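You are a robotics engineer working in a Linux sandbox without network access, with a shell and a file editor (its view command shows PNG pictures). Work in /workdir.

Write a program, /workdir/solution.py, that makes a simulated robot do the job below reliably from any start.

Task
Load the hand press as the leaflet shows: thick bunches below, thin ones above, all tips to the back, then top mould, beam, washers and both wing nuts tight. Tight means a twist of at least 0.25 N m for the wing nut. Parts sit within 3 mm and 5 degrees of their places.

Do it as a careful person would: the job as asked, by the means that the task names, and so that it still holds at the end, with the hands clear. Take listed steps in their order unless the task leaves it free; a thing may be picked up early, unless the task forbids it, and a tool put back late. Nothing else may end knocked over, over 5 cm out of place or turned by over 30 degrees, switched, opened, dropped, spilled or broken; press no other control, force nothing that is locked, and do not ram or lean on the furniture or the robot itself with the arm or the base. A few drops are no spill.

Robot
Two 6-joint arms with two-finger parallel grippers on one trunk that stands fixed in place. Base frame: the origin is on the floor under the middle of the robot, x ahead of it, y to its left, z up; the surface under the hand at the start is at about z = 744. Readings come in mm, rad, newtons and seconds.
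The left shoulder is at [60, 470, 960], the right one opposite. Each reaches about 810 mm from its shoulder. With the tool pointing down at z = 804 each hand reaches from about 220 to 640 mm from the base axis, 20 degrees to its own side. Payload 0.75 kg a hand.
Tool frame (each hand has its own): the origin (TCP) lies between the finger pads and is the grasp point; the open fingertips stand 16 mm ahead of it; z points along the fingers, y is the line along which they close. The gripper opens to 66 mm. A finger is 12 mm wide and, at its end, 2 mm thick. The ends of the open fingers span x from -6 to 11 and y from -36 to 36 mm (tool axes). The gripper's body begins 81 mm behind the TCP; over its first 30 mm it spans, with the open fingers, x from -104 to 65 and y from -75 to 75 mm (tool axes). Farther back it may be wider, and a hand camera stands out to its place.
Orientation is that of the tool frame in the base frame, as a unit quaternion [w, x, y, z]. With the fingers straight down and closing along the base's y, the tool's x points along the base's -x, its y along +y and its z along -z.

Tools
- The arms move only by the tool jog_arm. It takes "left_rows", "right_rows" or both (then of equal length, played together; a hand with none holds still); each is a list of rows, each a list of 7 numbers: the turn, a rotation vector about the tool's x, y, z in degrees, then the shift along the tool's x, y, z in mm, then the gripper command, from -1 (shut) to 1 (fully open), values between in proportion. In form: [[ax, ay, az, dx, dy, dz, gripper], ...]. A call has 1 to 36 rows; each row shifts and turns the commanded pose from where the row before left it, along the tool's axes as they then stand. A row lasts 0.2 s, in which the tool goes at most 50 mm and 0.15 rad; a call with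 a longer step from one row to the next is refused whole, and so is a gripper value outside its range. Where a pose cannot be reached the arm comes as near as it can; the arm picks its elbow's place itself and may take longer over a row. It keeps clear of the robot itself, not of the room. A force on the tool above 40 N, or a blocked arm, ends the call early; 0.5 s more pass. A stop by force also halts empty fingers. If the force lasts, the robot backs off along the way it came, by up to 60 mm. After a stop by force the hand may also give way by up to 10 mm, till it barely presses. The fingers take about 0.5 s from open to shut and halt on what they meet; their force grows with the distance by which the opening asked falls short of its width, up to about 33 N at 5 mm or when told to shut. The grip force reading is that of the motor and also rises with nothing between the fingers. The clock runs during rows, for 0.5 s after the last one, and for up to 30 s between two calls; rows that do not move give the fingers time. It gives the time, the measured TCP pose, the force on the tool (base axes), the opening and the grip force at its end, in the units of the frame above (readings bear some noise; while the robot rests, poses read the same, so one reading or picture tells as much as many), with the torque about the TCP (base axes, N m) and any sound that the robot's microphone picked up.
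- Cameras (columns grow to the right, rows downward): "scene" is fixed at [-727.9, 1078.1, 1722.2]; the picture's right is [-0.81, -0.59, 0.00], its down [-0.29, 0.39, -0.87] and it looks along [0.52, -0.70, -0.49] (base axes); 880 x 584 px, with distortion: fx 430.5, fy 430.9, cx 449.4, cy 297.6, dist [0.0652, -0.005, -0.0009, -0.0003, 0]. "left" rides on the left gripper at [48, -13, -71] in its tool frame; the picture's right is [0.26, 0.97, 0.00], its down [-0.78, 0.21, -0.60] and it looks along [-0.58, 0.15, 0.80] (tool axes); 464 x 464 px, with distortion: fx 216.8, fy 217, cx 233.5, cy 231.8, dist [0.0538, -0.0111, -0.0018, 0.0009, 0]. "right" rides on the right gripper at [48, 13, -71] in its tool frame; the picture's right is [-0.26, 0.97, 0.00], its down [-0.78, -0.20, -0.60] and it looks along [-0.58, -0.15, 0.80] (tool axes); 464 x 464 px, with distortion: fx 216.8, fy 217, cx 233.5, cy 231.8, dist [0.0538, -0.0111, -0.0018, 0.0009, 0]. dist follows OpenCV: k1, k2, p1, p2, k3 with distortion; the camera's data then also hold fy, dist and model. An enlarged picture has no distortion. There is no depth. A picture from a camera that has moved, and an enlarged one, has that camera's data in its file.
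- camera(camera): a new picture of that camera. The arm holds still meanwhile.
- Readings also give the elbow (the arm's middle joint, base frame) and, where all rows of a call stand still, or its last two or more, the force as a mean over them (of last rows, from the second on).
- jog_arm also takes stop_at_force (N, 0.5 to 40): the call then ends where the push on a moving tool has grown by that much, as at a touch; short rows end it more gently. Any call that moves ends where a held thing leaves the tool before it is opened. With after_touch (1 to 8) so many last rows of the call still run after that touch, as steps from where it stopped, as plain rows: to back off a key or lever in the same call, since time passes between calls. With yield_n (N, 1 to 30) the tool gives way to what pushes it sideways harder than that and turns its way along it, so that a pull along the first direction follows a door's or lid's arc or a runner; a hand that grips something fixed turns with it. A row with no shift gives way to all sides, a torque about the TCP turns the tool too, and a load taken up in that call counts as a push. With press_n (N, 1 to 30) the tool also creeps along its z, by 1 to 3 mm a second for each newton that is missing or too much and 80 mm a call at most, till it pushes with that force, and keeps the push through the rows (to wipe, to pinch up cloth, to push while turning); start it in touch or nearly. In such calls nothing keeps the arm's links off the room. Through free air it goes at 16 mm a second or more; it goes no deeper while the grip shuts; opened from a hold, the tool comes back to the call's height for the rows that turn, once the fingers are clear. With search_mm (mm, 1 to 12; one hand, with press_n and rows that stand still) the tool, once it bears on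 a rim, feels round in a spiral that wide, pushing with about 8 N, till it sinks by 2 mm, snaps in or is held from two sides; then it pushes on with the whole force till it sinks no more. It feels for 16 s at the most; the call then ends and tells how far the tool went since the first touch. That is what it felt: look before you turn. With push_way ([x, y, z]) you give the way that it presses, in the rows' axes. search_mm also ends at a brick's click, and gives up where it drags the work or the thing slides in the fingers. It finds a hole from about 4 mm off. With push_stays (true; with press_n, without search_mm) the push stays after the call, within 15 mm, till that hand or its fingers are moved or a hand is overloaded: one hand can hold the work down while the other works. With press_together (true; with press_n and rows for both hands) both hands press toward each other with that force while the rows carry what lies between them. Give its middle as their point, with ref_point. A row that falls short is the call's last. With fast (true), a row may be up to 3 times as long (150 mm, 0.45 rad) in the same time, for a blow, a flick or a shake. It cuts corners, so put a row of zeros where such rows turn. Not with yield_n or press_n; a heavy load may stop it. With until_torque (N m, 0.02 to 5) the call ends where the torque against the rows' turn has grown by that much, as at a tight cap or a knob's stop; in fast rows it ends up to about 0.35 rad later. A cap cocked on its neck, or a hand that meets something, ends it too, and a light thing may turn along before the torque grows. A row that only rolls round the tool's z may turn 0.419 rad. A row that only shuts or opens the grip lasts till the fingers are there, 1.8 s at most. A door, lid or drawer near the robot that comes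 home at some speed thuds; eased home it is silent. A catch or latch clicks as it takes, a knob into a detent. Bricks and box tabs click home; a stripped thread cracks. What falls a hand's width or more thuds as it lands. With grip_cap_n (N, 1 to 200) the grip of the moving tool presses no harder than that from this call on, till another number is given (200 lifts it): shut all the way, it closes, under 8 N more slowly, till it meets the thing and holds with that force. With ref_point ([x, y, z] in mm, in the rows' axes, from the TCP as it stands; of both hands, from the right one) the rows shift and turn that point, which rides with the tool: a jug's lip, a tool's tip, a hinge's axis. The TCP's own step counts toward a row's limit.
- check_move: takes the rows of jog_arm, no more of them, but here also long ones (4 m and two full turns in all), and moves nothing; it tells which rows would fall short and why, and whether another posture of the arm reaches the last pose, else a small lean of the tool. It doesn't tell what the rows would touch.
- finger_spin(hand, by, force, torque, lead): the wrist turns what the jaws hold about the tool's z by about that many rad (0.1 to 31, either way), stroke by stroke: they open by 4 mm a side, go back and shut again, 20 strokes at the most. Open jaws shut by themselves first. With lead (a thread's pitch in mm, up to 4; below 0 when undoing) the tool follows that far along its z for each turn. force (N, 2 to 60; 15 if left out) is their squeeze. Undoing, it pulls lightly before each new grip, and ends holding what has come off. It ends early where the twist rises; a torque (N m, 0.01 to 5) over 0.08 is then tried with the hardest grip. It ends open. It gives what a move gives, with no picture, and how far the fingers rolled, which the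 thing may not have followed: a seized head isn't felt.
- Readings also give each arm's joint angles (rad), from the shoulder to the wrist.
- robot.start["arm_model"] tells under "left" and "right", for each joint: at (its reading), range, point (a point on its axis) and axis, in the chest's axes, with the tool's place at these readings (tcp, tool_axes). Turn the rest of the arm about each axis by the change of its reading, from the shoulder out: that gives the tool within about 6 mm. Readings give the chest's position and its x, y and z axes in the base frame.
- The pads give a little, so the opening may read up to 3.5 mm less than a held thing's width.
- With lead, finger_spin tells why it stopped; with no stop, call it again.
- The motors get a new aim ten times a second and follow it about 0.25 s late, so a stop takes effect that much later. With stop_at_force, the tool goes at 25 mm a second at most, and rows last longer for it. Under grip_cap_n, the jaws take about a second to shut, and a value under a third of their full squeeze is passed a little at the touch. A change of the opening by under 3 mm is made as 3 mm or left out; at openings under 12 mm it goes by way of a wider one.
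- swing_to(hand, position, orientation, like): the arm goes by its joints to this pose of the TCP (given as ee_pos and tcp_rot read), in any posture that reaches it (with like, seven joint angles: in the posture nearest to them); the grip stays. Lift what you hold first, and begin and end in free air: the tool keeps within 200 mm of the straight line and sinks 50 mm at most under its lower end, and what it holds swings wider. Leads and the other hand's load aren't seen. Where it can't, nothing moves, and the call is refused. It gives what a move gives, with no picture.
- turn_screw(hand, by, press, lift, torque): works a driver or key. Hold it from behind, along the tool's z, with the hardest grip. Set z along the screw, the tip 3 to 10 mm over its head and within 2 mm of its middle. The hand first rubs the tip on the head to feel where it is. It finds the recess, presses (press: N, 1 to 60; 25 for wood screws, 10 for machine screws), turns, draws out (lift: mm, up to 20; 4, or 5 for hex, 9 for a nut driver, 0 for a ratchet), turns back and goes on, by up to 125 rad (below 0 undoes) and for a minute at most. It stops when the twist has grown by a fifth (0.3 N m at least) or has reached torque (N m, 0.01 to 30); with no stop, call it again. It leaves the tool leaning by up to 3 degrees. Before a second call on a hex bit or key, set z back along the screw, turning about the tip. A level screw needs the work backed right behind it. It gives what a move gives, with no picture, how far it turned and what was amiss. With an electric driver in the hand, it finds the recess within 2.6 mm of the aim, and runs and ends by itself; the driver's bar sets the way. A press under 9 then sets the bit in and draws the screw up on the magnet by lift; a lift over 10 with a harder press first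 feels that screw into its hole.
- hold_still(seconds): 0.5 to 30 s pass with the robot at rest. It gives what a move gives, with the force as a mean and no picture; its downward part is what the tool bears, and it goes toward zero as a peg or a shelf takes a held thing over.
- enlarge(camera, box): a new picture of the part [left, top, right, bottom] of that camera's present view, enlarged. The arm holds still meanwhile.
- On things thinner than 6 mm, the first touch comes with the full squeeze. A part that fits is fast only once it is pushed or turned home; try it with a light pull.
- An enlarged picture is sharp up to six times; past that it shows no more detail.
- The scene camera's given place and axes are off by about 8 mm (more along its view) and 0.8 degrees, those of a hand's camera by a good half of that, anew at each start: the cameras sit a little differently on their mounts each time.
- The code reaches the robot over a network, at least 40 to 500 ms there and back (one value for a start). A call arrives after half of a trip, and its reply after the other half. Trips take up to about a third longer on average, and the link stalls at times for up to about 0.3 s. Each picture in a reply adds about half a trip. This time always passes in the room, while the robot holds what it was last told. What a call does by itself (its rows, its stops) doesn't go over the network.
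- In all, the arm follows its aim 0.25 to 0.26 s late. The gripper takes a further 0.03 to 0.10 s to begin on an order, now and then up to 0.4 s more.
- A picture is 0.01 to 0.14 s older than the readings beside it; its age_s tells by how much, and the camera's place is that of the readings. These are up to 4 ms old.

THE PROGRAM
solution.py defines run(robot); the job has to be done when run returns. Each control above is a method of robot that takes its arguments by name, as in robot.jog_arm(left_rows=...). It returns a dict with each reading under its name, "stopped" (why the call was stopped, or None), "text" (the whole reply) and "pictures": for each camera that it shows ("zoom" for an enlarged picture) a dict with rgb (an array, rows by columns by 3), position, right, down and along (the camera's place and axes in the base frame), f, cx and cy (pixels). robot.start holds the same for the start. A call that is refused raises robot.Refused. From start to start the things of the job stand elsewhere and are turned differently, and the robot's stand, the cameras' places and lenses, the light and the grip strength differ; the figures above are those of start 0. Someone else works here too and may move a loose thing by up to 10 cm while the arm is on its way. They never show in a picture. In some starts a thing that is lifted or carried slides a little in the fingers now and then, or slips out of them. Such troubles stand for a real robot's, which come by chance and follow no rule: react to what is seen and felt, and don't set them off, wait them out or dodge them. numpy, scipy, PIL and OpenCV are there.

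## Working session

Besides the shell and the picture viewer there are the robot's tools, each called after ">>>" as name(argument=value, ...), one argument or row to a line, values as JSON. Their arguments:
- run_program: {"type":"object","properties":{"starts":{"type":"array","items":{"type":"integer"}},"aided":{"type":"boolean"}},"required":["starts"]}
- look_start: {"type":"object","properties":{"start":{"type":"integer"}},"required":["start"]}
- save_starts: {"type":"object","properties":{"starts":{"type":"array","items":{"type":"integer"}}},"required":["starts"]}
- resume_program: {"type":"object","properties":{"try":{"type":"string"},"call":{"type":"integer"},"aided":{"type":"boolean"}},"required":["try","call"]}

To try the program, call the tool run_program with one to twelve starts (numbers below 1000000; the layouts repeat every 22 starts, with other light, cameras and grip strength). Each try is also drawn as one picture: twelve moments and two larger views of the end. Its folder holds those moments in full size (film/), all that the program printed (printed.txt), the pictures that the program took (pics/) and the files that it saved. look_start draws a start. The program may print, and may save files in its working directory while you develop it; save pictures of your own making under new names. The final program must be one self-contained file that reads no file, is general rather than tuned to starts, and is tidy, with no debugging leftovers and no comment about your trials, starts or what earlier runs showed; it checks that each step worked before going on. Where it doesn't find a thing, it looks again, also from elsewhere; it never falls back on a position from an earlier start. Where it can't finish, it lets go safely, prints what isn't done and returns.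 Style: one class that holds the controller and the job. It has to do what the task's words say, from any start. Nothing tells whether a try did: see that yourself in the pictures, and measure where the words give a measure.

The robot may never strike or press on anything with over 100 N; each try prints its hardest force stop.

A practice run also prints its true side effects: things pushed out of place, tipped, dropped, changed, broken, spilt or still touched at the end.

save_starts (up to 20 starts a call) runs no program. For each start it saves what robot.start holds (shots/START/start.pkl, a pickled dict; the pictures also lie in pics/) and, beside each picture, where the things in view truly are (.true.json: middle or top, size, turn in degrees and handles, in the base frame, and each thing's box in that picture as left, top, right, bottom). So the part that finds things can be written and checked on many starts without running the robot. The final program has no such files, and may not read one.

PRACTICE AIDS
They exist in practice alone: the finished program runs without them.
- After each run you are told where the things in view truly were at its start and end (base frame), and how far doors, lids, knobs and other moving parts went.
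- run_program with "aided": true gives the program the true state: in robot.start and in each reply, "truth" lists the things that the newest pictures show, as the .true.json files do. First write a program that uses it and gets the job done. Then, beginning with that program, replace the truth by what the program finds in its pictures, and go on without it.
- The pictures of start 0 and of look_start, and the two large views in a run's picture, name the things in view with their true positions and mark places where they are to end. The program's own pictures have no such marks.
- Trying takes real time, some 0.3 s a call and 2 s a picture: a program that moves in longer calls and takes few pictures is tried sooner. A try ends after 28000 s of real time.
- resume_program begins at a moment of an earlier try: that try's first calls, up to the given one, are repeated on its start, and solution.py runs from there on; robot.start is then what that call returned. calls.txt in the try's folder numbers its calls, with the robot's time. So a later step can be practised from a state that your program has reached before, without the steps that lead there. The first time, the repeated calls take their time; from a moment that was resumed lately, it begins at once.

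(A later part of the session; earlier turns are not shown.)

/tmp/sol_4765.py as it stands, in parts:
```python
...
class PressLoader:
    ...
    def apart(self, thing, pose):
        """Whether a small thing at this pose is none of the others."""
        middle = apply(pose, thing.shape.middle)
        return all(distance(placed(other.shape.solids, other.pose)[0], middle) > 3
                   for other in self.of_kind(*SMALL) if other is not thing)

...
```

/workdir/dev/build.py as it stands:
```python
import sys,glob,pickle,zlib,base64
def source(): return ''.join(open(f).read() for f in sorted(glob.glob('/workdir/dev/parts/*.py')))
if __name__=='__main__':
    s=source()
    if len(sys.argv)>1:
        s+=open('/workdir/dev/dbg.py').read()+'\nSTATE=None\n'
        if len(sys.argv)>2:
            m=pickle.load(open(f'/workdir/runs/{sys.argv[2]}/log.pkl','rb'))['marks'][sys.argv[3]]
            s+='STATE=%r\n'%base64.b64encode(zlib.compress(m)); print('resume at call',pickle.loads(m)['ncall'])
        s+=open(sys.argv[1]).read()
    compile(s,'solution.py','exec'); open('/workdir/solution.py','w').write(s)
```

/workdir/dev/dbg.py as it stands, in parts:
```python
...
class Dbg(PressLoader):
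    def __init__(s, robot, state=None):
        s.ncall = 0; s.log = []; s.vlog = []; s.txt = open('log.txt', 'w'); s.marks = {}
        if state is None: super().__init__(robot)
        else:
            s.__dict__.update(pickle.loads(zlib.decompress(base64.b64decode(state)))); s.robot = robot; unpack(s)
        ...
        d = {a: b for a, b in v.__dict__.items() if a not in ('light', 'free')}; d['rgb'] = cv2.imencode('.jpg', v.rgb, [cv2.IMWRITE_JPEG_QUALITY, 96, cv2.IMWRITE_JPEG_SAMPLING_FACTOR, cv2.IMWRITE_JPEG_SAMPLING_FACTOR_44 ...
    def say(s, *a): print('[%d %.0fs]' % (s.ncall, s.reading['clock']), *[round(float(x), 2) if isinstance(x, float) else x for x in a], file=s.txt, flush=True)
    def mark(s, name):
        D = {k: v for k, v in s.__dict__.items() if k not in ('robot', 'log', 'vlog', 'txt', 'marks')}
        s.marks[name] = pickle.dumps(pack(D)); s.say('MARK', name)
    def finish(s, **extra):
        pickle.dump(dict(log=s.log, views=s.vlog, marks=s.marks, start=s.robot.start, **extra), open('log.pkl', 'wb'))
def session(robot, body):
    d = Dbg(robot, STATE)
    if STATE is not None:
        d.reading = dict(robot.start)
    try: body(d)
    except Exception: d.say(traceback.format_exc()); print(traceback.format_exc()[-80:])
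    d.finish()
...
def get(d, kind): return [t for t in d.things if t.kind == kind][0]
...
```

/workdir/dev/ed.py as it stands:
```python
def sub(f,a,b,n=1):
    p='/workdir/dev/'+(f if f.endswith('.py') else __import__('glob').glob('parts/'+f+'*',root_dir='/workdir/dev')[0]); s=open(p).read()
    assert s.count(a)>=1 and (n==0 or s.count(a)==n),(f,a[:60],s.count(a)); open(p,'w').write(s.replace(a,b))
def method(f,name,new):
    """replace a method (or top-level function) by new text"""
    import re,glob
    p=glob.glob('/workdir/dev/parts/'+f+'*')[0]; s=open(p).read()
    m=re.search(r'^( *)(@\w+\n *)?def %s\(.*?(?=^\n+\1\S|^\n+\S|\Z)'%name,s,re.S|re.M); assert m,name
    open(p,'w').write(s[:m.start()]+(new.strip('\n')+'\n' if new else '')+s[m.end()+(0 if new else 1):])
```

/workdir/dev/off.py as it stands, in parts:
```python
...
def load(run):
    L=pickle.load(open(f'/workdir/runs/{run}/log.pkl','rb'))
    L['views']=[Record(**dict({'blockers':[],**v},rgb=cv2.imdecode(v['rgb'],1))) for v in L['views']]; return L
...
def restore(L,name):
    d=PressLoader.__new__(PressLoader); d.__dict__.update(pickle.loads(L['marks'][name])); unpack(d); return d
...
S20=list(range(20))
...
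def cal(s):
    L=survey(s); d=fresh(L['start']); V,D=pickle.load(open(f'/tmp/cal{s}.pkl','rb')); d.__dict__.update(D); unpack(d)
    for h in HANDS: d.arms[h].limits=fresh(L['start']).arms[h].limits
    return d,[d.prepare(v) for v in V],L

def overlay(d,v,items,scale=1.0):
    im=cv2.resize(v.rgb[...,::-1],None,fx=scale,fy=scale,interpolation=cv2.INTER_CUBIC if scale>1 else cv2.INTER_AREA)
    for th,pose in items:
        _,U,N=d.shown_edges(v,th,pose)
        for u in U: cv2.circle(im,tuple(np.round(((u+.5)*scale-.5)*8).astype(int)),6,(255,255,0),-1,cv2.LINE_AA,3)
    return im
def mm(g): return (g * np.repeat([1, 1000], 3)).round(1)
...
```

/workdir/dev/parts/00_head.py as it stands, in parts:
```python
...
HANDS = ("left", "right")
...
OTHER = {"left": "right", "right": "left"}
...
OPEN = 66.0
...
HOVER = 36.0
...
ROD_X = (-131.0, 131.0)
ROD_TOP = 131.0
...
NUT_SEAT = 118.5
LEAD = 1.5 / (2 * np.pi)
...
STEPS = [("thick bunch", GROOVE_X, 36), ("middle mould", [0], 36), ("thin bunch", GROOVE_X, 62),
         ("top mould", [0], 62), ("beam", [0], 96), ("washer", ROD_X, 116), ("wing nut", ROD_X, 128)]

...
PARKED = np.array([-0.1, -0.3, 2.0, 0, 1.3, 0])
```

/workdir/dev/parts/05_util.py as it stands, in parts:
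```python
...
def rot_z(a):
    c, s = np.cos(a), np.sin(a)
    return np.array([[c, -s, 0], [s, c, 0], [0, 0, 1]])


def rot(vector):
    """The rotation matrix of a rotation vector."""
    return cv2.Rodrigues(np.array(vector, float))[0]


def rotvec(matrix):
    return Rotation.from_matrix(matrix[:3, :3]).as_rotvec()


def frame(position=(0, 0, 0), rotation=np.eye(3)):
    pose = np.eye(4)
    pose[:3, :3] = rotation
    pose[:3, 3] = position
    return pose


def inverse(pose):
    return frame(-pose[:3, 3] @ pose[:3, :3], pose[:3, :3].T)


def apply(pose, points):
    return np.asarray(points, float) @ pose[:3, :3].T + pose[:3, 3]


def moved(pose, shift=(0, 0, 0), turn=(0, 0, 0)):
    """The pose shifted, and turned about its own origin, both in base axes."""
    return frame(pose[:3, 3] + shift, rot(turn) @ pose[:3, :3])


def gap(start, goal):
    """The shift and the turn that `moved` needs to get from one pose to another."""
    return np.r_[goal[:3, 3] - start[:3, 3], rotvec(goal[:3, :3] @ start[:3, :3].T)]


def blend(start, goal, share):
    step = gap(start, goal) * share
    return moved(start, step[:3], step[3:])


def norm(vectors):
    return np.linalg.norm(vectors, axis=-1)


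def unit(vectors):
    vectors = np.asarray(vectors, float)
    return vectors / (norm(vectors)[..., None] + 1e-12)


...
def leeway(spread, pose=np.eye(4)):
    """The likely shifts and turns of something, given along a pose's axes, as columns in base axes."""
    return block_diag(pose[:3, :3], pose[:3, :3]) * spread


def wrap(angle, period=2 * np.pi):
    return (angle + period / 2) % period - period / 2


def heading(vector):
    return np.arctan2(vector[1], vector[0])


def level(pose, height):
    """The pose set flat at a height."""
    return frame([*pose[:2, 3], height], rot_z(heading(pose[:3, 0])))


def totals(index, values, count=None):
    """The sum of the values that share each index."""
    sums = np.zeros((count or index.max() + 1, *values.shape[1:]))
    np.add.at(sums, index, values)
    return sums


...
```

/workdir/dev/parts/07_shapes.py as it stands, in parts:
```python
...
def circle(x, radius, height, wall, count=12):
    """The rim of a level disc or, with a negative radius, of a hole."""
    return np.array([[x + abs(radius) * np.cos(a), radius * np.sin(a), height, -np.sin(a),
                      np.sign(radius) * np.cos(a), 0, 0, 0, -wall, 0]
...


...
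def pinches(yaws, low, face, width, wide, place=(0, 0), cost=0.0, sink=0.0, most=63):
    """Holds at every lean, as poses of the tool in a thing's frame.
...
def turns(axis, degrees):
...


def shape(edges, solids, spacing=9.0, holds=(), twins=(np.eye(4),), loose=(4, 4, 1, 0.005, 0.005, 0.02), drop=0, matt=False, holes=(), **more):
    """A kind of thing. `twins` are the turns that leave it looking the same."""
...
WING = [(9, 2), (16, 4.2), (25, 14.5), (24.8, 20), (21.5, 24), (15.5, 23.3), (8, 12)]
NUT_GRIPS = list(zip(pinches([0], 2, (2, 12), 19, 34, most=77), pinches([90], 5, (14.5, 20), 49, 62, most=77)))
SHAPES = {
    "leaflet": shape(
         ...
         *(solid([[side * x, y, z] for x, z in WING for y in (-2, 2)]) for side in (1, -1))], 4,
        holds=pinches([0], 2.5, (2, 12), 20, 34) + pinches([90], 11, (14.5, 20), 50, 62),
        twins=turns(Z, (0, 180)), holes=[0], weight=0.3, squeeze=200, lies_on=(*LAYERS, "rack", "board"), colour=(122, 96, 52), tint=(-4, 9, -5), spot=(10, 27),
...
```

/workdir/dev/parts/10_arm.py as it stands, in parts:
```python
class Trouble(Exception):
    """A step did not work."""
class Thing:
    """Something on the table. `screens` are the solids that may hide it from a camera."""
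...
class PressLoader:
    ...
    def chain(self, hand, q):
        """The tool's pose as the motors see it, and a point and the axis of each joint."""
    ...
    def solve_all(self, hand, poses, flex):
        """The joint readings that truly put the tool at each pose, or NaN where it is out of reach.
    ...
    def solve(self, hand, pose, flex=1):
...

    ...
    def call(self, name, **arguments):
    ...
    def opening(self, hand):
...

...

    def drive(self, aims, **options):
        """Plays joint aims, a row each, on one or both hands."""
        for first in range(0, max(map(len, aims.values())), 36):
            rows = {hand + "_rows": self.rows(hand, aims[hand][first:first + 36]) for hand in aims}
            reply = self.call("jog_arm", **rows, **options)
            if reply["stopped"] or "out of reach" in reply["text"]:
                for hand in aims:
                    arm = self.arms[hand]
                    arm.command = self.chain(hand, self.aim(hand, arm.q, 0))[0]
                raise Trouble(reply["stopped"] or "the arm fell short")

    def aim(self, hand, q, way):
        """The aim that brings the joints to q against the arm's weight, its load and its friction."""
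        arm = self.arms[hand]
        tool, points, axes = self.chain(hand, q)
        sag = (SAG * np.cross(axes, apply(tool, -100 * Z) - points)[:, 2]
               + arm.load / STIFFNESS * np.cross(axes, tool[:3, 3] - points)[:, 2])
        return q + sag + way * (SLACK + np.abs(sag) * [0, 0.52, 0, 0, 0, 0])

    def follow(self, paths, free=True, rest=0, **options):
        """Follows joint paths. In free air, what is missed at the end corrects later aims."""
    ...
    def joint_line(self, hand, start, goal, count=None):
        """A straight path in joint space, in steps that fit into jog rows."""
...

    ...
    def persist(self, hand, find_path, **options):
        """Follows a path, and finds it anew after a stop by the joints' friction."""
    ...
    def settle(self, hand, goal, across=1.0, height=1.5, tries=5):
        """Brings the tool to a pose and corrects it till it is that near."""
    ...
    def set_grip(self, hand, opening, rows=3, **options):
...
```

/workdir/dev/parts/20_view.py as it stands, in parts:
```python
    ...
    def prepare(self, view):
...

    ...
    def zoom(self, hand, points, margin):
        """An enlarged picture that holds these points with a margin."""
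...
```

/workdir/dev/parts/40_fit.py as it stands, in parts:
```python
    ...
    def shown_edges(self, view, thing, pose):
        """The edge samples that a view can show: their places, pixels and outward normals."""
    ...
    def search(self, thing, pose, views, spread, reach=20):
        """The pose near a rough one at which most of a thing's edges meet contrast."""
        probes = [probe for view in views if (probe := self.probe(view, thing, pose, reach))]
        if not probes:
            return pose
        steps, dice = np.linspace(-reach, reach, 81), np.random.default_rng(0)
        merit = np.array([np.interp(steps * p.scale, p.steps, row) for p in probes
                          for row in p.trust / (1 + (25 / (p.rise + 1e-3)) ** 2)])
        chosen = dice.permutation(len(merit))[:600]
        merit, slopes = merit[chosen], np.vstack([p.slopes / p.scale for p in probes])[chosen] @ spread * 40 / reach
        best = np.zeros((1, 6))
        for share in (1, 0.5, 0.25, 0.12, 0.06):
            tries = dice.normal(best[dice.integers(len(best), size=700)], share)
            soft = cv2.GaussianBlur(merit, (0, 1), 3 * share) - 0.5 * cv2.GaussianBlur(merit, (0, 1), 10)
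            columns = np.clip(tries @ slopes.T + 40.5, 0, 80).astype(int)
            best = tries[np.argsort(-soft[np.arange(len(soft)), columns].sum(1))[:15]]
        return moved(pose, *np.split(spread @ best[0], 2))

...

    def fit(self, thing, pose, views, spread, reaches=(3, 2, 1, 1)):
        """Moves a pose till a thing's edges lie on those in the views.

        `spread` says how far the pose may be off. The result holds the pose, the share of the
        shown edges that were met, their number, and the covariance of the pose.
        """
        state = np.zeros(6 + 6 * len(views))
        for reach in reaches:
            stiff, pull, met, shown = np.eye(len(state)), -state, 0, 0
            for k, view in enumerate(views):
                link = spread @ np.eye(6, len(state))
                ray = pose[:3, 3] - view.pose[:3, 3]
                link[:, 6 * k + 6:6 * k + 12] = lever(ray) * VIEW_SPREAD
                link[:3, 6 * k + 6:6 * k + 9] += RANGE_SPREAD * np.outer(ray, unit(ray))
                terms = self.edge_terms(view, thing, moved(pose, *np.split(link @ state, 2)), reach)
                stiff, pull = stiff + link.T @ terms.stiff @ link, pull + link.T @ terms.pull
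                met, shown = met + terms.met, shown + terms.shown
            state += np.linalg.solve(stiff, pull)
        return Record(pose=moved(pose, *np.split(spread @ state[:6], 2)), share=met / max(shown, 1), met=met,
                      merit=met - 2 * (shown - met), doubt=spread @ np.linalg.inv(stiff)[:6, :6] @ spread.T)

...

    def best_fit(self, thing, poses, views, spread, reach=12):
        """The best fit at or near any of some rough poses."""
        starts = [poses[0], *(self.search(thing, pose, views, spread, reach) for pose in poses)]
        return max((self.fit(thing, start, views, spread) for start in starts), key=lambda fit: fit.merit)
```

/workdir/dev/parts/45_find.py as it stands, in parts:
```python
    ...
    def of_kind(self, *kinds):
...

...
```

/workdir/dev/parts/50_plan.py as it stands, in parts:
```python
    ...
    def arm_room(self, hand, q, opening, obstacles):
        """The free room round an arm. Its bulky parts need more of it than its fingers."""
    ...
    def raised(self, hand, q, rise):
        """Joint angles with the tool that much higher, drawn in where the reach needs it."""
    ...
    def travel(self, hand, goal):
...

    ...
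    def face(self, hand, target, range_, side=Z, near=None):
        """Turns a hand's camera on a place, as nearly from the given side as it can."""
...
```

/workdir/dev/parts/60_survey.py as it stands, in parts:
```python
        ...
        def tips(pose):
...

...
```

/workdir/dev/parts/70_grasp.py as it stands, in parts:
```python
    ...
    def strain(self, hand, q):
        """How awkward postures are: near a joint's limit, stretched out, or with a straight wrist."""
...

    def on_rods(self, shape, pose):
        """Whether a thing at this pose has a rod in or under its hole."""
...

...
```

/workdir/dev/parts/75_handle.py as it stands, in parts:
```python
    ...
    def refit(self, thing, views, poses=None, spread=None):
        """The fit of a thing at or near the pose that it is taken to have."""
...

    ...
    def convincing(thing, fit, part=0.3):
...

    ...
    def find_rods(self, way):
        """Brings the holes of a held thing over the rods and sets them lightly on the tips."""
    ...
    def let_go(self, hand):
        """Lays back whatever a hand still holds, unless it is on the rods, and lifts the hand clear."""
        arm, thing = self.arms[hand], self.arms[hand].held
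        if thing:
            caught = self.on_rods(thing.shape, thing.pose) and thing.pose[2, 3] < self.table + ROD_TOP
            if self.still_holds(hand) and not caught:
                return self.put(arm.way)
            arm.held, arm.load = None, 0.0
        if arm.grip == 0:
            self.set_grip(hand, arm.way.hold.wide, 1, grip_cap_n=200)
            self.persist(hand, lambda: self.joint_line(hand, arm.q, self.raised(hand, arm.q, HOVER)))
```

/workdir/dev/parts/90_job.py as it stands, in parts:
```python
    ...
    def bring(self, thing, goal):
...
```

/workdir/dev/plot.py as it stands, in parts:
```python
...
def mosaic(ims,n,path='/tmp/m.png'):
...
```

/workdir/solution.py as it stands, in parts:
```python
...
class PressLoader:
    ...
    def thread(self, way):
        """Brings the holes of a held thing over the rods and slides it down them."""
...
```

```bash
cd /workdir/dev && W=130 ./lg 029_start9 'TT|STOP|ODD|Trou|Err' | sed 's/^\[[0-9]*\] TT//' | paste -sd'|' | fold -w 220
```

```text
 right 33| 0.0 -0.0 0.01 0.16 17.2| 0.08 0.08 0.1 0.23 17.2| 0.16 0.15 0.16 0.19 17.2| 0.24 0.23 0.26 0.23 17.2| 0.32 0.32 0.35 0.16 17.2| 0.4 0.39 0.42 0.2 17.2| 0.48 0.47 0.49 0.32 17.2| 0.56 0.54 0.56 0.35 17.2| 0.64 
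0.61 0.62 0.42 17.2| 0.72 0.69 0.67 0.47 17.2| 0.8 0.76 0.72 0.63 17.4| 0.88 0.84 0.79 0.73 17.6| 0.96 0.92 0.85 0.92 17.8| 1.04 1.0 0.91 0.95 18.3| 1.12 1.06 0.95 1.12 18.9| 1.2 1.13 1.01 1.12 19.3| 1.28 1.19 1.06 1.34 
19.5| 1.36 1.26 1.11 1.35 19.9| 1.44 1.32 1.16 1.59 20.4| left 42| 0.0 -0.0 -0.0 -0.01 18.9| 0.08 0.07 0.0 0.21 18.9| 0.16 0.15 0.02 0.16 18.5| 0.24 0.24 0.01 0.07 17.8| 0.32 0.31 0.0 0.04 17.4| 0.4 0.39 0.0 0.16 17.2| 0
.48 0.46 0.03 0.31 17.2| 0.56 0.54 0.1 0.31 17.2| 0.64 0.62 0.18 0.32 17.2| 0.72 0.69 0.25 0.34 17.2| 0.8 0.77 0.32 0.37 17.2| 0.88 0.86 0.4 0.37 17.2| 0.96 0.94 0.48 0.33 17.2| 1.04 1.01 0.56 0.46 17.2| 1.12 1.08 0.62 0
.56 17.4| 1.2 1.16 0.69 0.71 17.4| 1.28 1.23 0.75 0.85 17.6| 1.36 1.3 0.81 0.99 18.1| 1.44 1.36 0.84 1.04 18.9| 1.52 1.45 0.86 1.01 20.4| 1.6 1.52 0.87 1.16 21.8| 1.68 1.58 0.92 1.18 22.3| 1.76 1.65 0.97 1.51 22.5| right
 25| 0.0 0.0 0.01 0.08 2.9| 0.08 0.05 0.01 0.38 2.9| 0.16 0.11 0.01 0.6 3.6| 0.24 0.19 0.01 0.62 4.4| 0.32 0.26 0.01 0.58 5.5| 0.4 0.33 0.01 0.67 6.3| 0.48 0.41 0.01 0.69 7.3| 0.56 0.48 0.01 0.75 8.4| 0.64 0.55 0.02 0.84
 9.2| 0.72 0.62 0.02 0.87 10.3| 0.8 0.69 0.03 1.05 11.1| 0.88 0.81 0.03 0.53 13.2| 0.96 0.9 0.02 0.46 13.9| 1.04 0.98 0.02 0.52 14.5| 1.12 1.05 0.03 0.52 14.7| 1.2 1.14 0.02 0.46 15.1| 1.28 1.22 0.05 0.45 15.3| 1.36 1.31
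 0.02 0.41 15.3| 1.44 1.39 0.02 0.36 15.3| 1.52 1.48 0.02 0.25 14.1| 1.6 1.56 0.03 0.35 13.4|[587] STOPPED stopped in row 2 (right hand): the held thing left the tool|[588] STOPPED stopped in row 1 (right hand):  at 40 N
| raise Trouble("the wing nut is not on its rod")|<run_path>.Trouble: the wing nut is not on its rod
```

```bash
cd /workdir/dev
cat > parts/80_screw.py <<'E'

    # ------------------------------------------------------------------ screwing

    def circling(self, hand, tool, centre, angles, flex):
        """The joint angles with which a tool is carried round a rod by these angles, along its thread."""
        return self.solve_all(hand, np.array([frame(centre + LEAD * angle * Z, rot_z(angle)) for angle in angles])
                              @ frame(-centre) @ tool, flex)

    def easy_steps(self, hand, q, obstacles, opening):
        """Which steps of a joint path are smooth, well within reach and clear of everything."""
        easy = (self.strain(hand, q) < 4) & (q[:, 2] > 0.75)
        easy[easy] = [self.arm_room(hand, k, opening, obstacles) > 1 for k in q[easy]]
        return easy[1:] & easy[:-1] & smooth(q)

    def swing_nut(self, way, height, angle):
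        """Turns a held nut about its rod by an angle, or as far as the arm easily can."""
        hand, arm, angles = way.hand, self.arms[way.hand], np.arange(0, angle, 0.05 * np.sign(angle))
        pose = level(way.pose, self.table + height)
        q = self.circling(hand, pose @ inverse(arm.hold), pose[:3, 3], angles, arm.q[4])
        easy = self.easy_steps(hand, q, self.obstacles([arm.held]), way.hold.wide)
        easy[:easy.argmax()] = angle < 0
        if count := leading(easy & smooth(q)):
            self.follow({hand: list(q[:count + 1])}, free=angle > 0)
            way.pose = way.pose @ frame(rotation=rot_z(angles[count]))
        self.say('swing', angles[count], mm(gap(way.pose, arm.held.pose)), self.reading[hand + '_wrist_force'], self.opening(hand))  #DBG

    def start_nut(self, way):
        """Sets a held nut on the tip of its rod and turns it till the thread takes it."""
        self.settle(way.hand, level(way.pose, self.table + ROD_TOP + 9) @ inverse(self.arms[way.hand].hold), 3, 3)
        self.swing_nut(way, ROD_TOP + 9, 1.0)
        self.find_rods(way)
        self.park(OTHER[way.hand])
        self.swing_nut(way, ROD_TOP - 4.5, -2.0)

    def sweeps(self, nut):
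        """All clockwise sweeps that a hand can make round a nut, on its hub or on its wing tips."""
        obstacles, sweeps = self.obstacles([nut]), []
        circle_ = frame([*nut.pose[:2, 3], self.table + NUT_SEAT]) @ turns(Z, np.arange(360, -1, -5))
        for hand, flex, (holds, slant) in product(HANDS, (1, -1), NUT_GRIPS):
            for hold in holds:
                low, high = (self.solve_all(hand, frame(up * Z) @ circle_ @ hold.pose, flex) for up in (0, HOVER))
                low[~(np.abs(high - low).max(1) < 1)] = np.nan
                easy = np.tile(self.easy_steps(hand, low, obstacles, OPEN), 2)
                sweeps += [Record(hand=hand, flex=flex, hold=hold, slant=slant, yaws=np.radians(-5 * run), trust=1.0)
                           for run in np.split(np.arange(len(easy)), np.flatnonzero(~easy) + 1)[1:]
                           if len(run) > 4 and run[0] < len(circle_)]
        if not sweeps:
            raise Trouble("no hand can turn the wing nut")
        return sweeps

    def best_stroke(self, nut, most):
        """The sweep, and the yaws in it, that fit the wings well and give a long turn."""
        options = []
        for sweep in nut.sweeps:
            misfit = np.max(wrap(heading(nut.pose[:3, 0]) - sweep.yaws, np.pi)[:, None] / sweep.slant, 1)
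            worth = (np.minimum(sweep.yaws - sweep.yaws[-1], most + 0.5) / (1 + misfit ** 2 + misfit ** 8)
                     / (3 + sweep.hold.cost + 2 * self.parked(sweep.hand)))
            for hand, width, yaw in nut.vain:
                worth[(np.abs(wrap(sweep.yaws - yaw)) < 0.1) & (hand == sweep.hand) & (width == sweep.hold.width)] /= 3
            options.append((worth.max(), sweep, sweep.yaws[worth.argmax():]))
        return max(options, key=lambda option: option[0])[1:]

    @staticmethod
    def wind(nut, angle):
        nut.pose = moved(nut.pose, LEAD * angle * Z, angle * Z)

    def read_nut(self, hand, nut):
        """Measures how far a nut has turned on its rod. Gives the height at which it is seen."""
        view = self.zoom(hand, apply(nut.pose, nut.shape.skin), 14)
        spread = leeway((0.4, 0.4, 2, 0.005, 0.005, 0.15))
        fit = self.refit(nut, [view], spread=spread)
        if fit.share < 0.75:
            fit = self.refit(nut, [view], nut.pose @ turns(Z, range(0, 180, 15)), spread)
        self.say('nut', fit.share, fit.met, mm(gap(nut.pose, fit.pose)), fit.pose[2, 3] - self.table)  #DBG
        if not self.convincing(nut, fit, 0.15):
            raise Trouble("the wing nut is not on its rod")
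        self.wind(nut, wrap(gap(nut.pose, level(fit.pose, 0))[5], np.pi))
        return fit.pose[2, 3]

    def gauge(self, nut):
        """Measures from the side how high a nut stands."""
        hand = self.nearer_hand(nut.middle)
        self.park(OTHER[hand])
        self.face(hand, nut.middle, 150, unit(self.arms[hand].shoulder - nut.middle) + 0.1 * Z)
        nut.pose[2, 3] = self.read_nut(hand, nut)

    def slack(self, nut):
        """How far a nut stands above its seat."""
        return nut.pose[2, 3] - self.table - NUT_SEAT

    def twist(self, hand, nut, angle):
        """Turns a gripped nut clockwise, in short steps near its seat, and tells whether it has got tight.

        It is tight when the wrist feels the torque and the wings pry the fingers apart.
        """
        arm, tool, angles = self.arms[hand], self.tool(hand), np.linspace(0, -angle, 2 + int(angle / 0.08))
        q = self.circling(hand, moved(tool, -Z), nut.pose[:3, 3], angles, arm.q[4])
        q, least = list(q[:leading(smooth([arm.q, *q]))]), self.opening(hand)
        while q:
            count, facing = int(np.clip((self.slack(nut) - 0.5) / LEAD / 0.08, 2, 30)), heading(self.tool(hand)[:3, 1])
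            try:
                self.follow({hand: q[:count]}, free=False, rest=1, until_torque=1.5)
                q = q[count:]
            except Trouble:
                q = []
            self.wind(nut, wrap(heading(self.tool(hand)[:3, 1]) - facing))
            least, torque = min(least, self.opening(hand)), self.reading[hand + "_ft_torque"][2]
            pried = self.opening(hand) - least
            self.say('  tw', self.slack(nut), torque, self.opening(hand), arm.q[[2, 4]])  #DBG
            if torque > TIGHT and (pried > 0.3 or least > 40):
                return True
            if pried > 3:
                break
        return False

    def stroke(self, nut, most):
        """Grips a nut, turns it by at most an angle and lets go. Tells whether it is tight."""
        (sweep, yaws), before = self.best_stroke(nut, most), self.slack(nut)
        hand, tool = sweep.hand, frame(nut.pose[:3, 3], rot_z(yaws[0])) @ sweep.hold.pose
        self.park(OTHER[hand])
        self.arms[hand].grip = OPEN
        self.travel(hand, self.solve(hand, moved(tool, (HOVER - before) * Z), sweep.flex))
        self.settle(hand, tool, 2, 1.5, 4)
        self.set_grip(hand, 0, 1)
        o = self.opening(hand)  #DBG
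        tight = abs(self.opening(hand) - sweep.hold.width) < 6 and self.twist(hand, nut, min(most, yaws[0] - yaws[-1]))
        self.set_grip(hand, OPEN, 1)
        self.lift(hand)
        self.read_nut(hand, nut)
        self.say('stroke', hand, sweep.flex, sweep.hold.width, np.degrees(np.arccos(-tool[2, 2])), np.degrees(yaws[0] - yaws[-1]), o, np.degrees((before - self.slack(nut)) / LEAD), self.slack(nut), tight)  #DBG
        if before - self.slack(nut) < 0.2 * LEAD:
            nut.vain.append((hand, sweep.hold.width, yaws[0]))
        return tight

    def screw(self, nut, slack):
        """Runs a nut down till it stands that far above its seat or is tight. Tells whether it is tight."""
        nut.sweeps, nut.vain, gauged = self.sweeps(nut), [], np.inf
        for _ in range(120):
            if self.slack(nut) < gauged - max(1, 0.6 * gauged):
                self.gauge(nut)
                gauged = self.slack(nut)
                self.say('GAUGE', gauged)  #DBG
            if self.slack(nut) < slack + 0.1:
                break
            if self.stroke(nut, max(self.slack(nut) - max(slack, 0), 0.25) / LEAD):
                return True
        return False
E
cat > /tmp/e.py <<'E'
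from ed import *
sub('80','[], np.inf','[], ROD_TOP')
sub('07','''NUT_GRIPS = list(zip(pinches([0], 2, (2, 12), 19, 34, most=77), pinches([90], 5, (14.5, 20), 49, 62, most=77)))
''','''
# Grips for turning a nut, on its hub and on its wing tips, with how far the wings may be ahead or behind.
NUT_GRIPS = [(pinches([0], 2, (2, 12), 19, 34, most=77), (-0.3, 0.5)),
             (pinches([90], 5, (14.5, 20), 49, 62, cost=2, most=77), (-0.2, 0.17))]

''')
sub('00','LEAD =','TIGHT = 0.75\nLEAD =')
sub('05','def totals(','''def leading(flags):
    """How many flags are set before the first that is not."""
    return int(np.argmin([*flags, False]))


def smooth(path):
    """Which steps of a joint path are within reach and free of jumps."""
    return np.abs(np.diff(path, axis=0)).max(1) < 0.5


def totals(''')
method('50','park','''
    def lift(self, hand):
        arm = self.arms[hand]
        goal = self.raised(hand, arm.q, HOVER)
        self.persist(hand, lambda: self.joint_line(hand, arm.q, goal), rest=1)

    def nearer_hand(self, place):
        return min(HANDS, key=lambda hand: norm(self.arms[hand].shoulder - place))

    def parked(self, hand):
        return np.abs(self.arms[hand].q - PARKED)[:5].max() < 0.1

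    def park(self, hand):
        """Takes an arm out of the other one's way."""
        if not self.parked(hand):
            self.travel(hand, np.r_[PARKED[:5], np.clip(self.arms[hand].q[5], -1.5, 1.5)])
''')
sub('75','self.persist(hand, lambda: self.joint_line(hand, arm.q, self.raised(hand, arm.q, HOVER)))','self.lift(hand)')
sub('00','("wing nut", ROD_X, 128)','("wing nut", ROD_X, 127.5)')
E
PYTHONPATH=. python3 /tmp/e.py
cat > t11.py <<'E'
def body(d):
    for t in d.things:
        if t.done and t is not d.press and t.kind!='wing nut': t.pose=level(t.pose,d.table+[z for k,_,z in STEPS if k==t.kind][0])
    th=d.of_kind('washer')[1]; N=d.of_kind('wing nut')
    if not th.done: d.bring(th,d.press.pose@frame((131,0,116))); th.done=True; d.mark('stack')
    for n,x in zip(N,ROD_X[::-1]):
        if n.done: continue
        if not d.on_rods(n.shape,n.pose):
            h=d.bring(n,d.press.pose@frame((x,0,127.5))); d.mark('nut%d'%x)
        d.screw(n,0.6); n.done=True
    d.mark('down')
    for n in N[::-1]: d.say('TIGHT',d.screw(n,-1.5)); d.gauge(n)
def run(robot): session(robot,body)
E
cat > p2.py <<'E'
from off import *
from multiprocessing import Pool
def one(s):
    d,V,L=cal(s); out='%2d'%s; t0=time.time()
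    for kind,xs,z in STEPS:
        for x,th in zip(xs,d.of_kind(kind)): th.pose=d.press.pose@frame((x,0,z))
    for n in d.of_kind('wing nut'):
        S=d.sweeps(n); out+=' | '
        for w in (19,49):
            c=set(int(round(np.degrees(y)/5))%36 for k in S if k.hold.width==w for y in k.yaws); out+=' %d/%d'%(5*len(c),5*max(len(k.yaws) for k in S if k.hold.width==w))
    print(out,'%.0fs'%(time.time()-t0),flush=True)
with Pool(2) as p: p.map(one,list(map(int,sys.argv[1:])) or S20,1)
E
python3 p2.py | paste - -; python3 build.py t11.py 022_start0 washer131.0
```

```text
 0 |  175/175 175/175 |  120/55 120/55 1s	 1 |  150/150 150/150 |  130/130 130/120 1s
 2 |  165/165 165/165 |  160/90 130/90 1s	 3 |  130/120 130/130 |  160/160 165/160 1s
 5 |  150/150 150/150 |  175/95 170/95 1s	 4 |  180/335 180/335 |  180/115 180/115 2s
 6 |  180/340 180/345 |  180/115 180/115 2s	 7 |  180/340 180/340 |  180/95 180/95 2s
 8 |  90/85 85/80 |  130/120 130/130 1s	 9 |  180/345 180/345 |  180/170 180/170 3s
10 |  180/335 180/335 |  180/100 180/100 2s	12 |  115/95 115/115 |  95/95 95/95 1s
11 |  180/335 180/335 |  180/120 175/125 2s	13 |  180/340 180/340 |  180/100 180/90 2s
14 |  180/335 180/335 |  180/120 180/115 2s	15 |  180/340 180/340 |  175/100 175/95 2s
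16 |  175/175 175/175 |  165/165 165/165 2s	17 |  160/155 160/155 |  130/75 110/75 1s
18 |  130/125 130/125 |  110/105 105/105 1s	19 |  165/165 165/165 |  140/140 140/140 1s
resume at call 151
```

>>> resume_program(
  try="022_start0",
  call=151,
)

```text
start 0: the program ran to its end; ended at 532 s after 65 calls; force stops 0; side effects: wm nut1 is still touched; picture: runs/030_start0/film.png
truly, at the start (base frame, mm): middle mould middle [436.0, 110.0, 757.0], turned -85.0 degrees; top mould middle [639.0, 539.0, 761.0], turned 154.0 degrees; press beam middle [425.0, 524.0, 754.0], turned -84.0 degrees; thick bunch middle [613.0, -118.0, 762.0], turned 4.0 degrees; thick bunch middle [616.0, -154.0, 762.0], turned 4.0 degrees; thick bunch middle [517.0, -421.0, 754.0], turned -53.0 degrees; thick bunch middle [631.0, -416.0, 754.0], turned -88.0 degrees; thick bunch middle [708.0, -216.0, 759.0], turned -28.0 degrees; thick bunch middle [734.0, -312.0, 758.0], turned 2.0 degrees; thin bunch middle [643.0, -55.0, 752.0], turned 3.0 degrees; thin bunch middle [436.0, -166.0, 760.0], turned 4.0 degrees; thin bunch middle [332.0, -258.0, 752.0], turned -92.0 degrees; thin bunch middle [441.0, -238.0, 760.0], turned -176.0 degrees; thin bunch middle [390.0, -428.0, 752.0], turned -83.0 degrees; thin bunch middle [445.0, -310.0, 760.0], turned 4.0 degrees; press washer middle [358.0, 411.0, 761.0], turned -86.0 degrees
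truly, at the end (base frame, mm): middle mould middle [606.0, 127.0, 793.0], turned -86.0 degrees; top mould middle [606.0, 128.0, 823.0], turned -86.0 degrees; press beam middle [607.0, 126.0, 850.0], turned 94.0 degrees; thick bunch middle [613.0, -118.0, 762.0], turned 4.0 degrees; thick bunch middle [616.0, -154.0, 762.0], turned 4.0 degrees; thick bunch middle [631.0, -416.0, 754.0], turned -88.0 degrees; thick bunch middle [708.0, -216.0, 759.0], turned -28.0 degrees; thick bunch middle [734.0, -312.0, 758.0], turned 2.0 degrees; thin bunch middle [436.0, -166.0, 760.0], turned 4.0 degrees; thin bunch middle [332.0, -258.0, 752.0], turned -92.0 degrees; thin bunch middle [441.0, -238.0, 760.0], turned -176.0 degrees; thin bunch middle [390.0, -428.0, 752.0], turned -83.0 degrees; thin bunch middle [445.0, -310.0, 760.0], turned 4.0 degrees; press washer middle [598.0, 257.0, 861.0], turned 108.0 degrees; wing nut middle [309.0, 492.0, 759.0], turned -156.0 degrees; wing nut middle [390.0, -16.0, 790.0], turned 94.0 degrees
sed(got["refused"])
Refused: row 35 steps farther than a row can; nothing moved
```

```bash
cd /workdir/dev; W=130 ./lg 030_start0 | grep -v ' nut 0\.[89]\| tw [1-9]' | head -150
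```

```text
[153] inspect washer 1.0 38 [-0.26 -0.09 -0.69]
[153] plan left 18.69 True
[155] hover 1.0 29 [-0.05 0.27 -0.21] [46.07 0.48]
[159] at grasp [0.45 -0.01 -0.62 0.01 0 0]
[160] shut 27.7 33.1
[163] hold 1.0 19 [-0.6 -0.3 -0.1 3.2 43.8 0.1] [0.5 0.4 1.2 20.1 33.1 19.4]
[171] hold 1.0 26 [-0.5 -0.1 -1 2.6 7.6 2.2] [0.3 0.3 0.6 18.1 30.6 19.5]
[179] over [0.6 -1.1 5.2 -6.9 -2 -2.1]
[180] lower 127.0 [-0.8 1 123.7 4 7.1 -0.8] [-13.0, 12.7, 3.0]
[181] lower 122.0 [0.1 0.3 121.5 -1.8 3.6 -0.6] [-0.5, 0.6, 4.6]
[181] at put 0 [0.1 0.3 5.5 -1.8 3.6 -0.6] [45.91 0.51]
[183] MARK stack
[189] plan left 41.17 False
[191] hover 0.72 61 [0.05 -0.08 -0.84] [14.68 -0.37]
[193] at grasp [0.18 -0.58 0.13 0 0 -0]
[194] shut 18.5 32.7
[197] hold 0.82 58 [-3 1.8 4.1 -72.6 -105.9 -19.9] [0.3 0.6 1.3 37.9 7.4 4.2]
[200] at put 0 [0.3 0.5 0.9 -0.1 -0.2 -0.5] [20.02 -4.32]
[207] plan right 26.35 True
[209] hover 0.86 69 [-0.18 -0.4 0.39] [-62.63 0.05]
[213] at grasp [0.06 0.66 0.59 0.01 0 0]
[214] shut 47.5 32.7
[215] Traceback (most recent call last):
 File "solution.py", line 1813, in session
 try: body(d)
 ~~~~^^^
 File "solution.py", line 1846, in body
 h=d.bring(n,d.press.pose@frame((x,0,127.5))); d.mark('nut%d'%x)
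 File "solution.py", line 1776, in bring
 if hand := self.advance(thing, goal):
 ~~~~~~~~~~~~^^^^^^^^^^^^^
 File "solution.py", line 1770, in advance
 self.put(move.put)
 ~~~~~~~~^^^^^^^^^^
 File "solution.py", line 1584, in put
 self.travel(hand, way.over)
 ~~~~~~~~~~~^^^^^^^^^^^^^^^^
 File "solution.py", line 1267, in travel
 self.persist(hand, lambda: self.route(hand, goal), rest=1)
 ~~~~~~~~~~~~^^^^^^^^^^^^^^^^^^^^^^^^^^^^^^^^^^^^^^^^^^^^^^
 File "solution.py", line 649, in persist
 return self.follow({hand: path}, **options)
 ~~~~~~~~~~~^^^^^^^^^^^^^^^^^^^^^^^^^
 File "solution.py", line 589, in follow
 self.drive(aims, **options)
 ~~~~~~~~~~^^^^^^^^^^^^^^^^^
 File "solution.py", line 566, in drive
 reply = self.call("jog_arm", **rows, **options)
 File "solution.py", line 1793, in call
 t = time.time(); r = super().call(name, **k); s.ncall += 1
 ~~~~~~~~~~~~^^^^^^^^^^^
 File "solution.py", line 540, in call
 reply = getattr(self.robot, name)(**arguments)
 ~~~~~~~~~~~~^^
Refused: row 35 steps farther than a row can; nothing moved
```

```bash
cd /workdir/dev && cat > ov.py <<'E'
"""ov.py run kind size cols n...: overlay of the pose known at the NEXT picture-less moment (refit offline from the logged pose)"""
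from off import *
L=load(sys.argv[1]); d=restore(L,list(L['marks'])[0]) if L['marks'] else None; sz=int(sys.argv[3]); ims=[]
for a in sys.argv[5:]:
    lo,hi=map(int,(a.split('-')*2)[:2])
    for v in L['views']:
        if lo<=v.n<=hi:
            d.prepare(v); T=[Thing(k,p) for k,p in v.things if any(w in k for w in sys.argv[2].split(','))]
            F=[(Thing(k,p),p) for n,k,p in L.get('fits',[]) if v.n in n][-1:]
            im=overlay(d,v,[(t,t.pose) for t in T],sz/len(v.rgb))
            for th,pose in F:
                for u in d.shown_edges(v,th,pose)[1]: cv2.circle(im,tuple(np.round(((u+.5)*sz/len(v.rgb)-.5)*8).astype(int)),6,(255,0,255),-1,cv2.LINE_AA,3)
            cv2.putText(im,str(v.n),(3,14),0,.5,(0,255,255),1); ims.append(im)
mosaic(ims,int(sys.argv[4]))
E
python3 - <<'E'
import sys; sys.path.insert(0,'/workdir/dev')
from ed import *
sub('dbg.py',"s.marks = {}\n","s.marks = {}; s.fits = []\n")
sub('dbg.py',"'txt', 'marks')","'txt', 'marks', 'fits')")
sub('dbg.py',"marks=s.marks, ","marks=s.marks, fits=s.fits, ")
sub('dbg.py',"    def say(s","""    def refit(s, thing, views, *a, **k):
        f = super().refit(thing, views, *a, **k); s.fits.append(([v.n for v in views], thing.kind, f.pose)); return f
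    def say(s""")
E
./lr 030_start0 184 207 | cut -c1-110; python3 ov.py 030_start0 nut 450 4 186-209
```

```text
[189] inspect wing nut 0.91 176 [0.12 -1.4 -0.61]
[189] plan left 41.17 False
[191] hover 0.72 61 [0.05 -0.08 -0.84] [14.68 -0.37]
[193] at grasp [0.18 -0.58 0.13 0 0 -0]
[194] shut 18.5 32.7
[197] hold 0.82 58 [-3 1.8 4.1 -72.6 -105.9 -19.9] [0.3 0.6 1.3 37.9 7.4 4.2]
[200] at put 0 [0.3 0.5 0.9 -0.1 -0.2 -0.5] [20.02 -4.32]
[207] inspect wing nut 0.87 162 [2.45 0.11 -1.05]
[207] plan right 26.35 True
```

View /tmp/m.png

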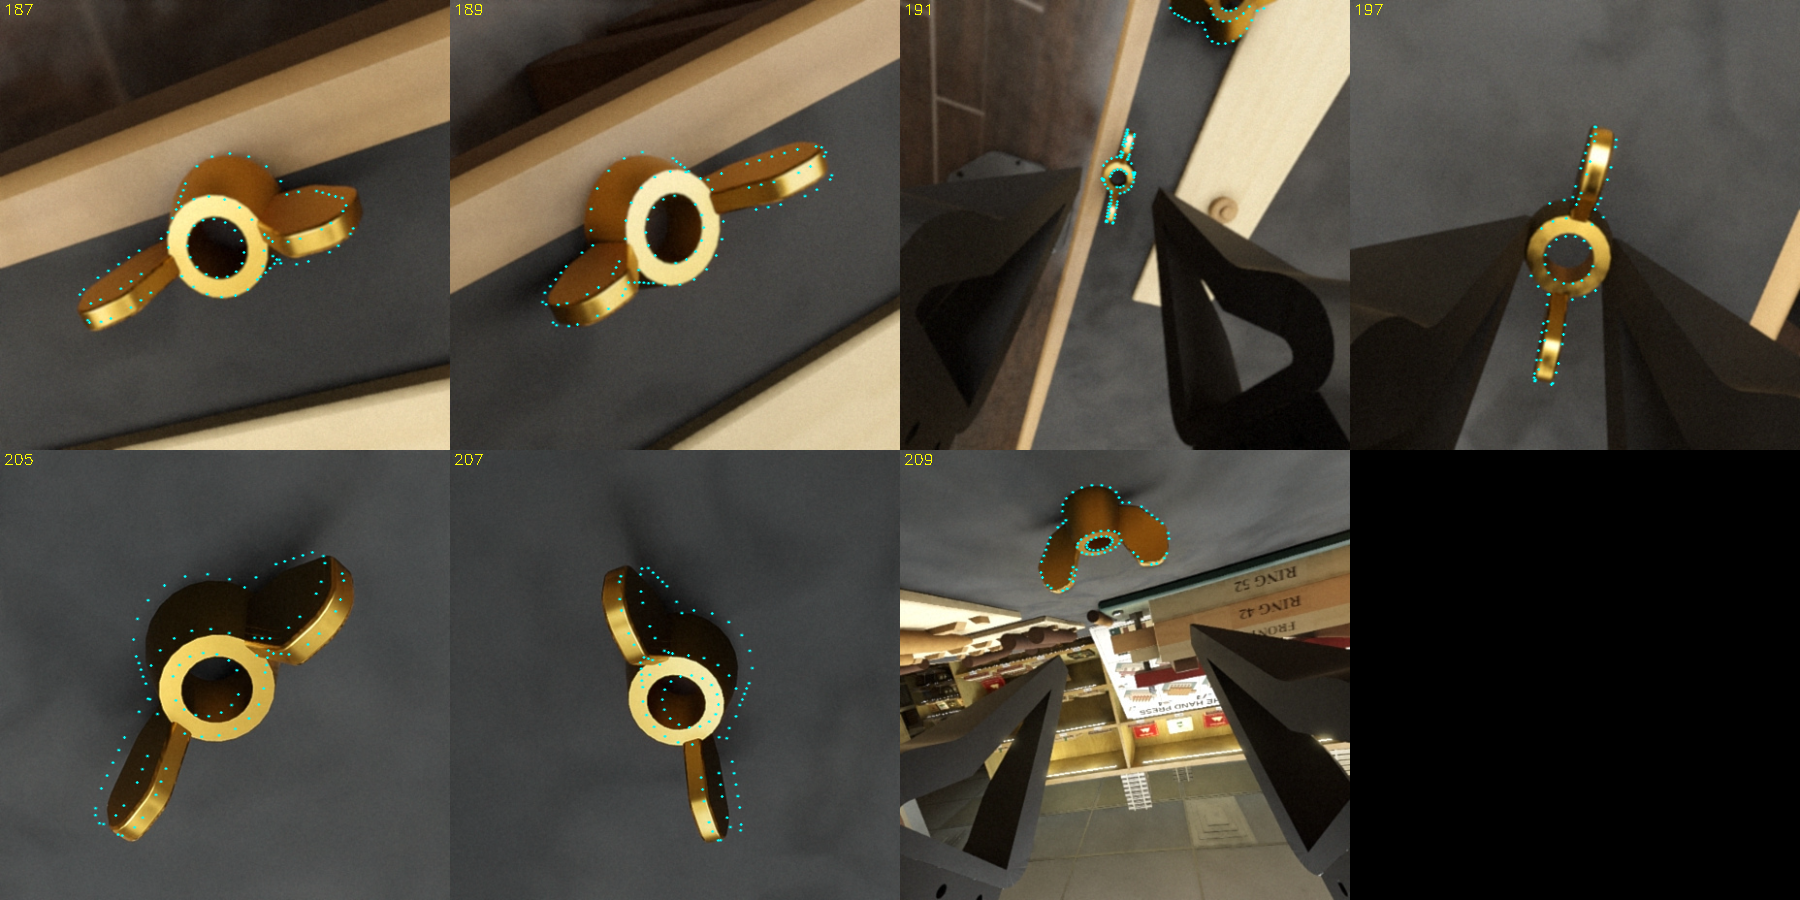

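```bash
cd /workdir/dev && cat > /tmp/e.py <<'E'
from ed import *
sub('40','''"""The pose near a rough one at which most of a thing's edges meet contrast."""''','''"""The step from a rough pose, in units of its spread, after which most edges meet contrast."""''')
sub('40','''        if not probes:
            return pose
''','''        if not probes:
            return np.zeros(6)
''')
sub('40','return moved(pose, *np.split(spread @ best[0], 2))','return best[0]')
sub('40','reaches=(3, 2, 1, 1)):','reaches=(3, 2, 1, 1), first=np.zeros(6)):')
sub('40','state = np.zeros(6 + 6 * len(views))','state = np.r_[first, np.zeros(6 * len(views))]')
method('40','best_fit','''
    def best_fit(self, thing, poses, views, spread, reach=12):
        """The best fit at or near any of some rough poses."""
        starts = [(poses[0], np.zeros(6)), *((pose, self.search(thing, pose, views, spread, reach)) for pose in poses)]
        return max((self.fit(thing, pose, views, spread, first=first) for pose, first in starts), key=lambda fit: fit.merit)
''')
method('10','rows','''
    def row(self, hand, pose):
        """The jog row that takes a hand's commanded pose to this one."""
        arm = self.arms[hand]
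        step = inverse(arm.command) @ pose
        turn, shift = np.degrees(rotvec(step)).round(1), step[:3, 3].round(1)
        arm.command = arm.command @ frame(shift, rot(np.radians(turn)))
        return np.r_[turn, shift, 2 * arm.grip / OPEN - 1].tolist()
''')
method('10','drive','''
    def drive(self, aims, **options):
        """Plays joint aims on one or both hands, a row each unless that is too far."""
        poses = [[self.arms[hand].command for hand in aims]]
        for joints in zip(*aims.values()):
            pairs = [(last, self.chain(hand, q)[0]) for last, hand, q in zip(poses[-1], aims, joints)]
            count = 1 + int(np.max(norm([gap(*pair).reshape(2, 3) for pair in pairs]) / (48, 0.14)))
            poses += [[blend(*pair, (k + 1) / count) for pair in pairs] for k in range(count)]
        for first in range(1, len(poses), 36):
            rows = {hand + "_rows": [self.row(hand, step[k]) for step in poses[first:first + 36]] for k, hand in enumerate(aims)}
            reply = self.call("jog_arm", **rows, **options)
            if reply["stopped"] or "out of reach" in reply["text"]:
                for hand in aims:
                    arm = self.arms[hand]
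                    arm.command = self.chain(hand, self.aim(hand, arm.q, 0))[0]
                raise Trouble(reply["stopped"] or "the arm fell short")
''')
sub('07','pinches([90], 11, (14.5, 20), 50, 62)','pinches([90], 11, (14.5, 20), 50, 62, cost=15)')
E
PYTHONPATH=. python3 /tmp/e.py; python3 build.py t11.py 030_start0 stack
```

```text
resume at call 183
```

>>> resume_program(
  try="030_start0",
  call=183,
)

```text
start 0: the program ran to its end; ended at 3319 s after 1016 calls; force stops 0; side effects: none; picture: runs/031_start0/film.png
truly, at the start (base frame, mm): middle mould middle [436.0, 110.0, 757.0], turned -85.0 degrees; top mould middle [639.0, 539.0, 761.0], turned 154.0 degrees; press beam middle [425.0, 524.0, 754.0], turned -84.0 degrees; thick bunch middle [613.0, -118.0, 762.0], turned 4.0 degrees; thick bunch middle [616.0, -154.0, 762.0], turned 4.0 degrees; thick bunch middle [517.0, -421.0, 754.0], turned -53.0 degrees; thick bunch middle [631.0, -416.0, 754.0], turned -88.0 degrees; thick bunch middle [708.0, -216.0, 759.0], turned -28.0 degrees; thick bunch middle [734.0, -312.0, 758.0], turned 2.0 degrees; thin bunch middle [643.0, -55.0, 752.0], turned 3.0 degrees; thin bunch middle [436.0, -166.0, 760.0], turned 4.0 degrees; thin bunch middle [332.0, -258.0, 752.0], turned -92.0 degrees; thin bunch middle [441.0, -238.0, 760.0], turned -176.0 degrees; thin bunch middle [390.0, -428.0, 752.0], turned -83.0 degrees; thin bunch middle [445.0, -310.0, 760.0], turned 4.0 degrees; press washer middle [358.0, 411.0, 761.0], turned -86.0 degrees
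truly, at the end (base frame, mm): middle mould middle [606.0, 127.0, 793.0], turned -86.0 degrees; top mould middle [606.0, 127.0, 823.0], turned -86.0 degrees; press beam middle [607.0, 126.0, 850.0], turned 94.0 degrees; thick bunch middle [613.0, -118.0, 762.0], turned 4.0 degrees; thick bunch middle [616.0, -154.0, 762.0], turned 4.0 degrees; thick bunch middle [517.0, -421.0, 754.0], turned -53.0 degrees; thick bunch middle [631.0, -416.0, 754.0], turned -88.0 degrees; thick bunch middle [708.0, -216.0, 759.0], turned -28.0 degrees; thick bunch middle [734.0, -312.0, 758.0], turned 2.0 degrees; thin bunch middle [643.0, -55.0, 752.0], turned 3.0 degrees; thin bunch middle [436.0, -166.0, 760.0], turned 4.0 degrees; thin bunch middle [332.0, -258.0, 752.0], turned -92.0 degrees; thin bunch middle [441.0, -238.0, 760.0], turned -176.0 degrees; thin bunch middle [390.0, -428.0, 752.0], turned -83.0 degrees; thin bunch middle [445.0, -310.0, 760.0], turned 4.0 degrees; press washer middle [616.0, -3.0, 861.0], turned 122.0 degrees
```

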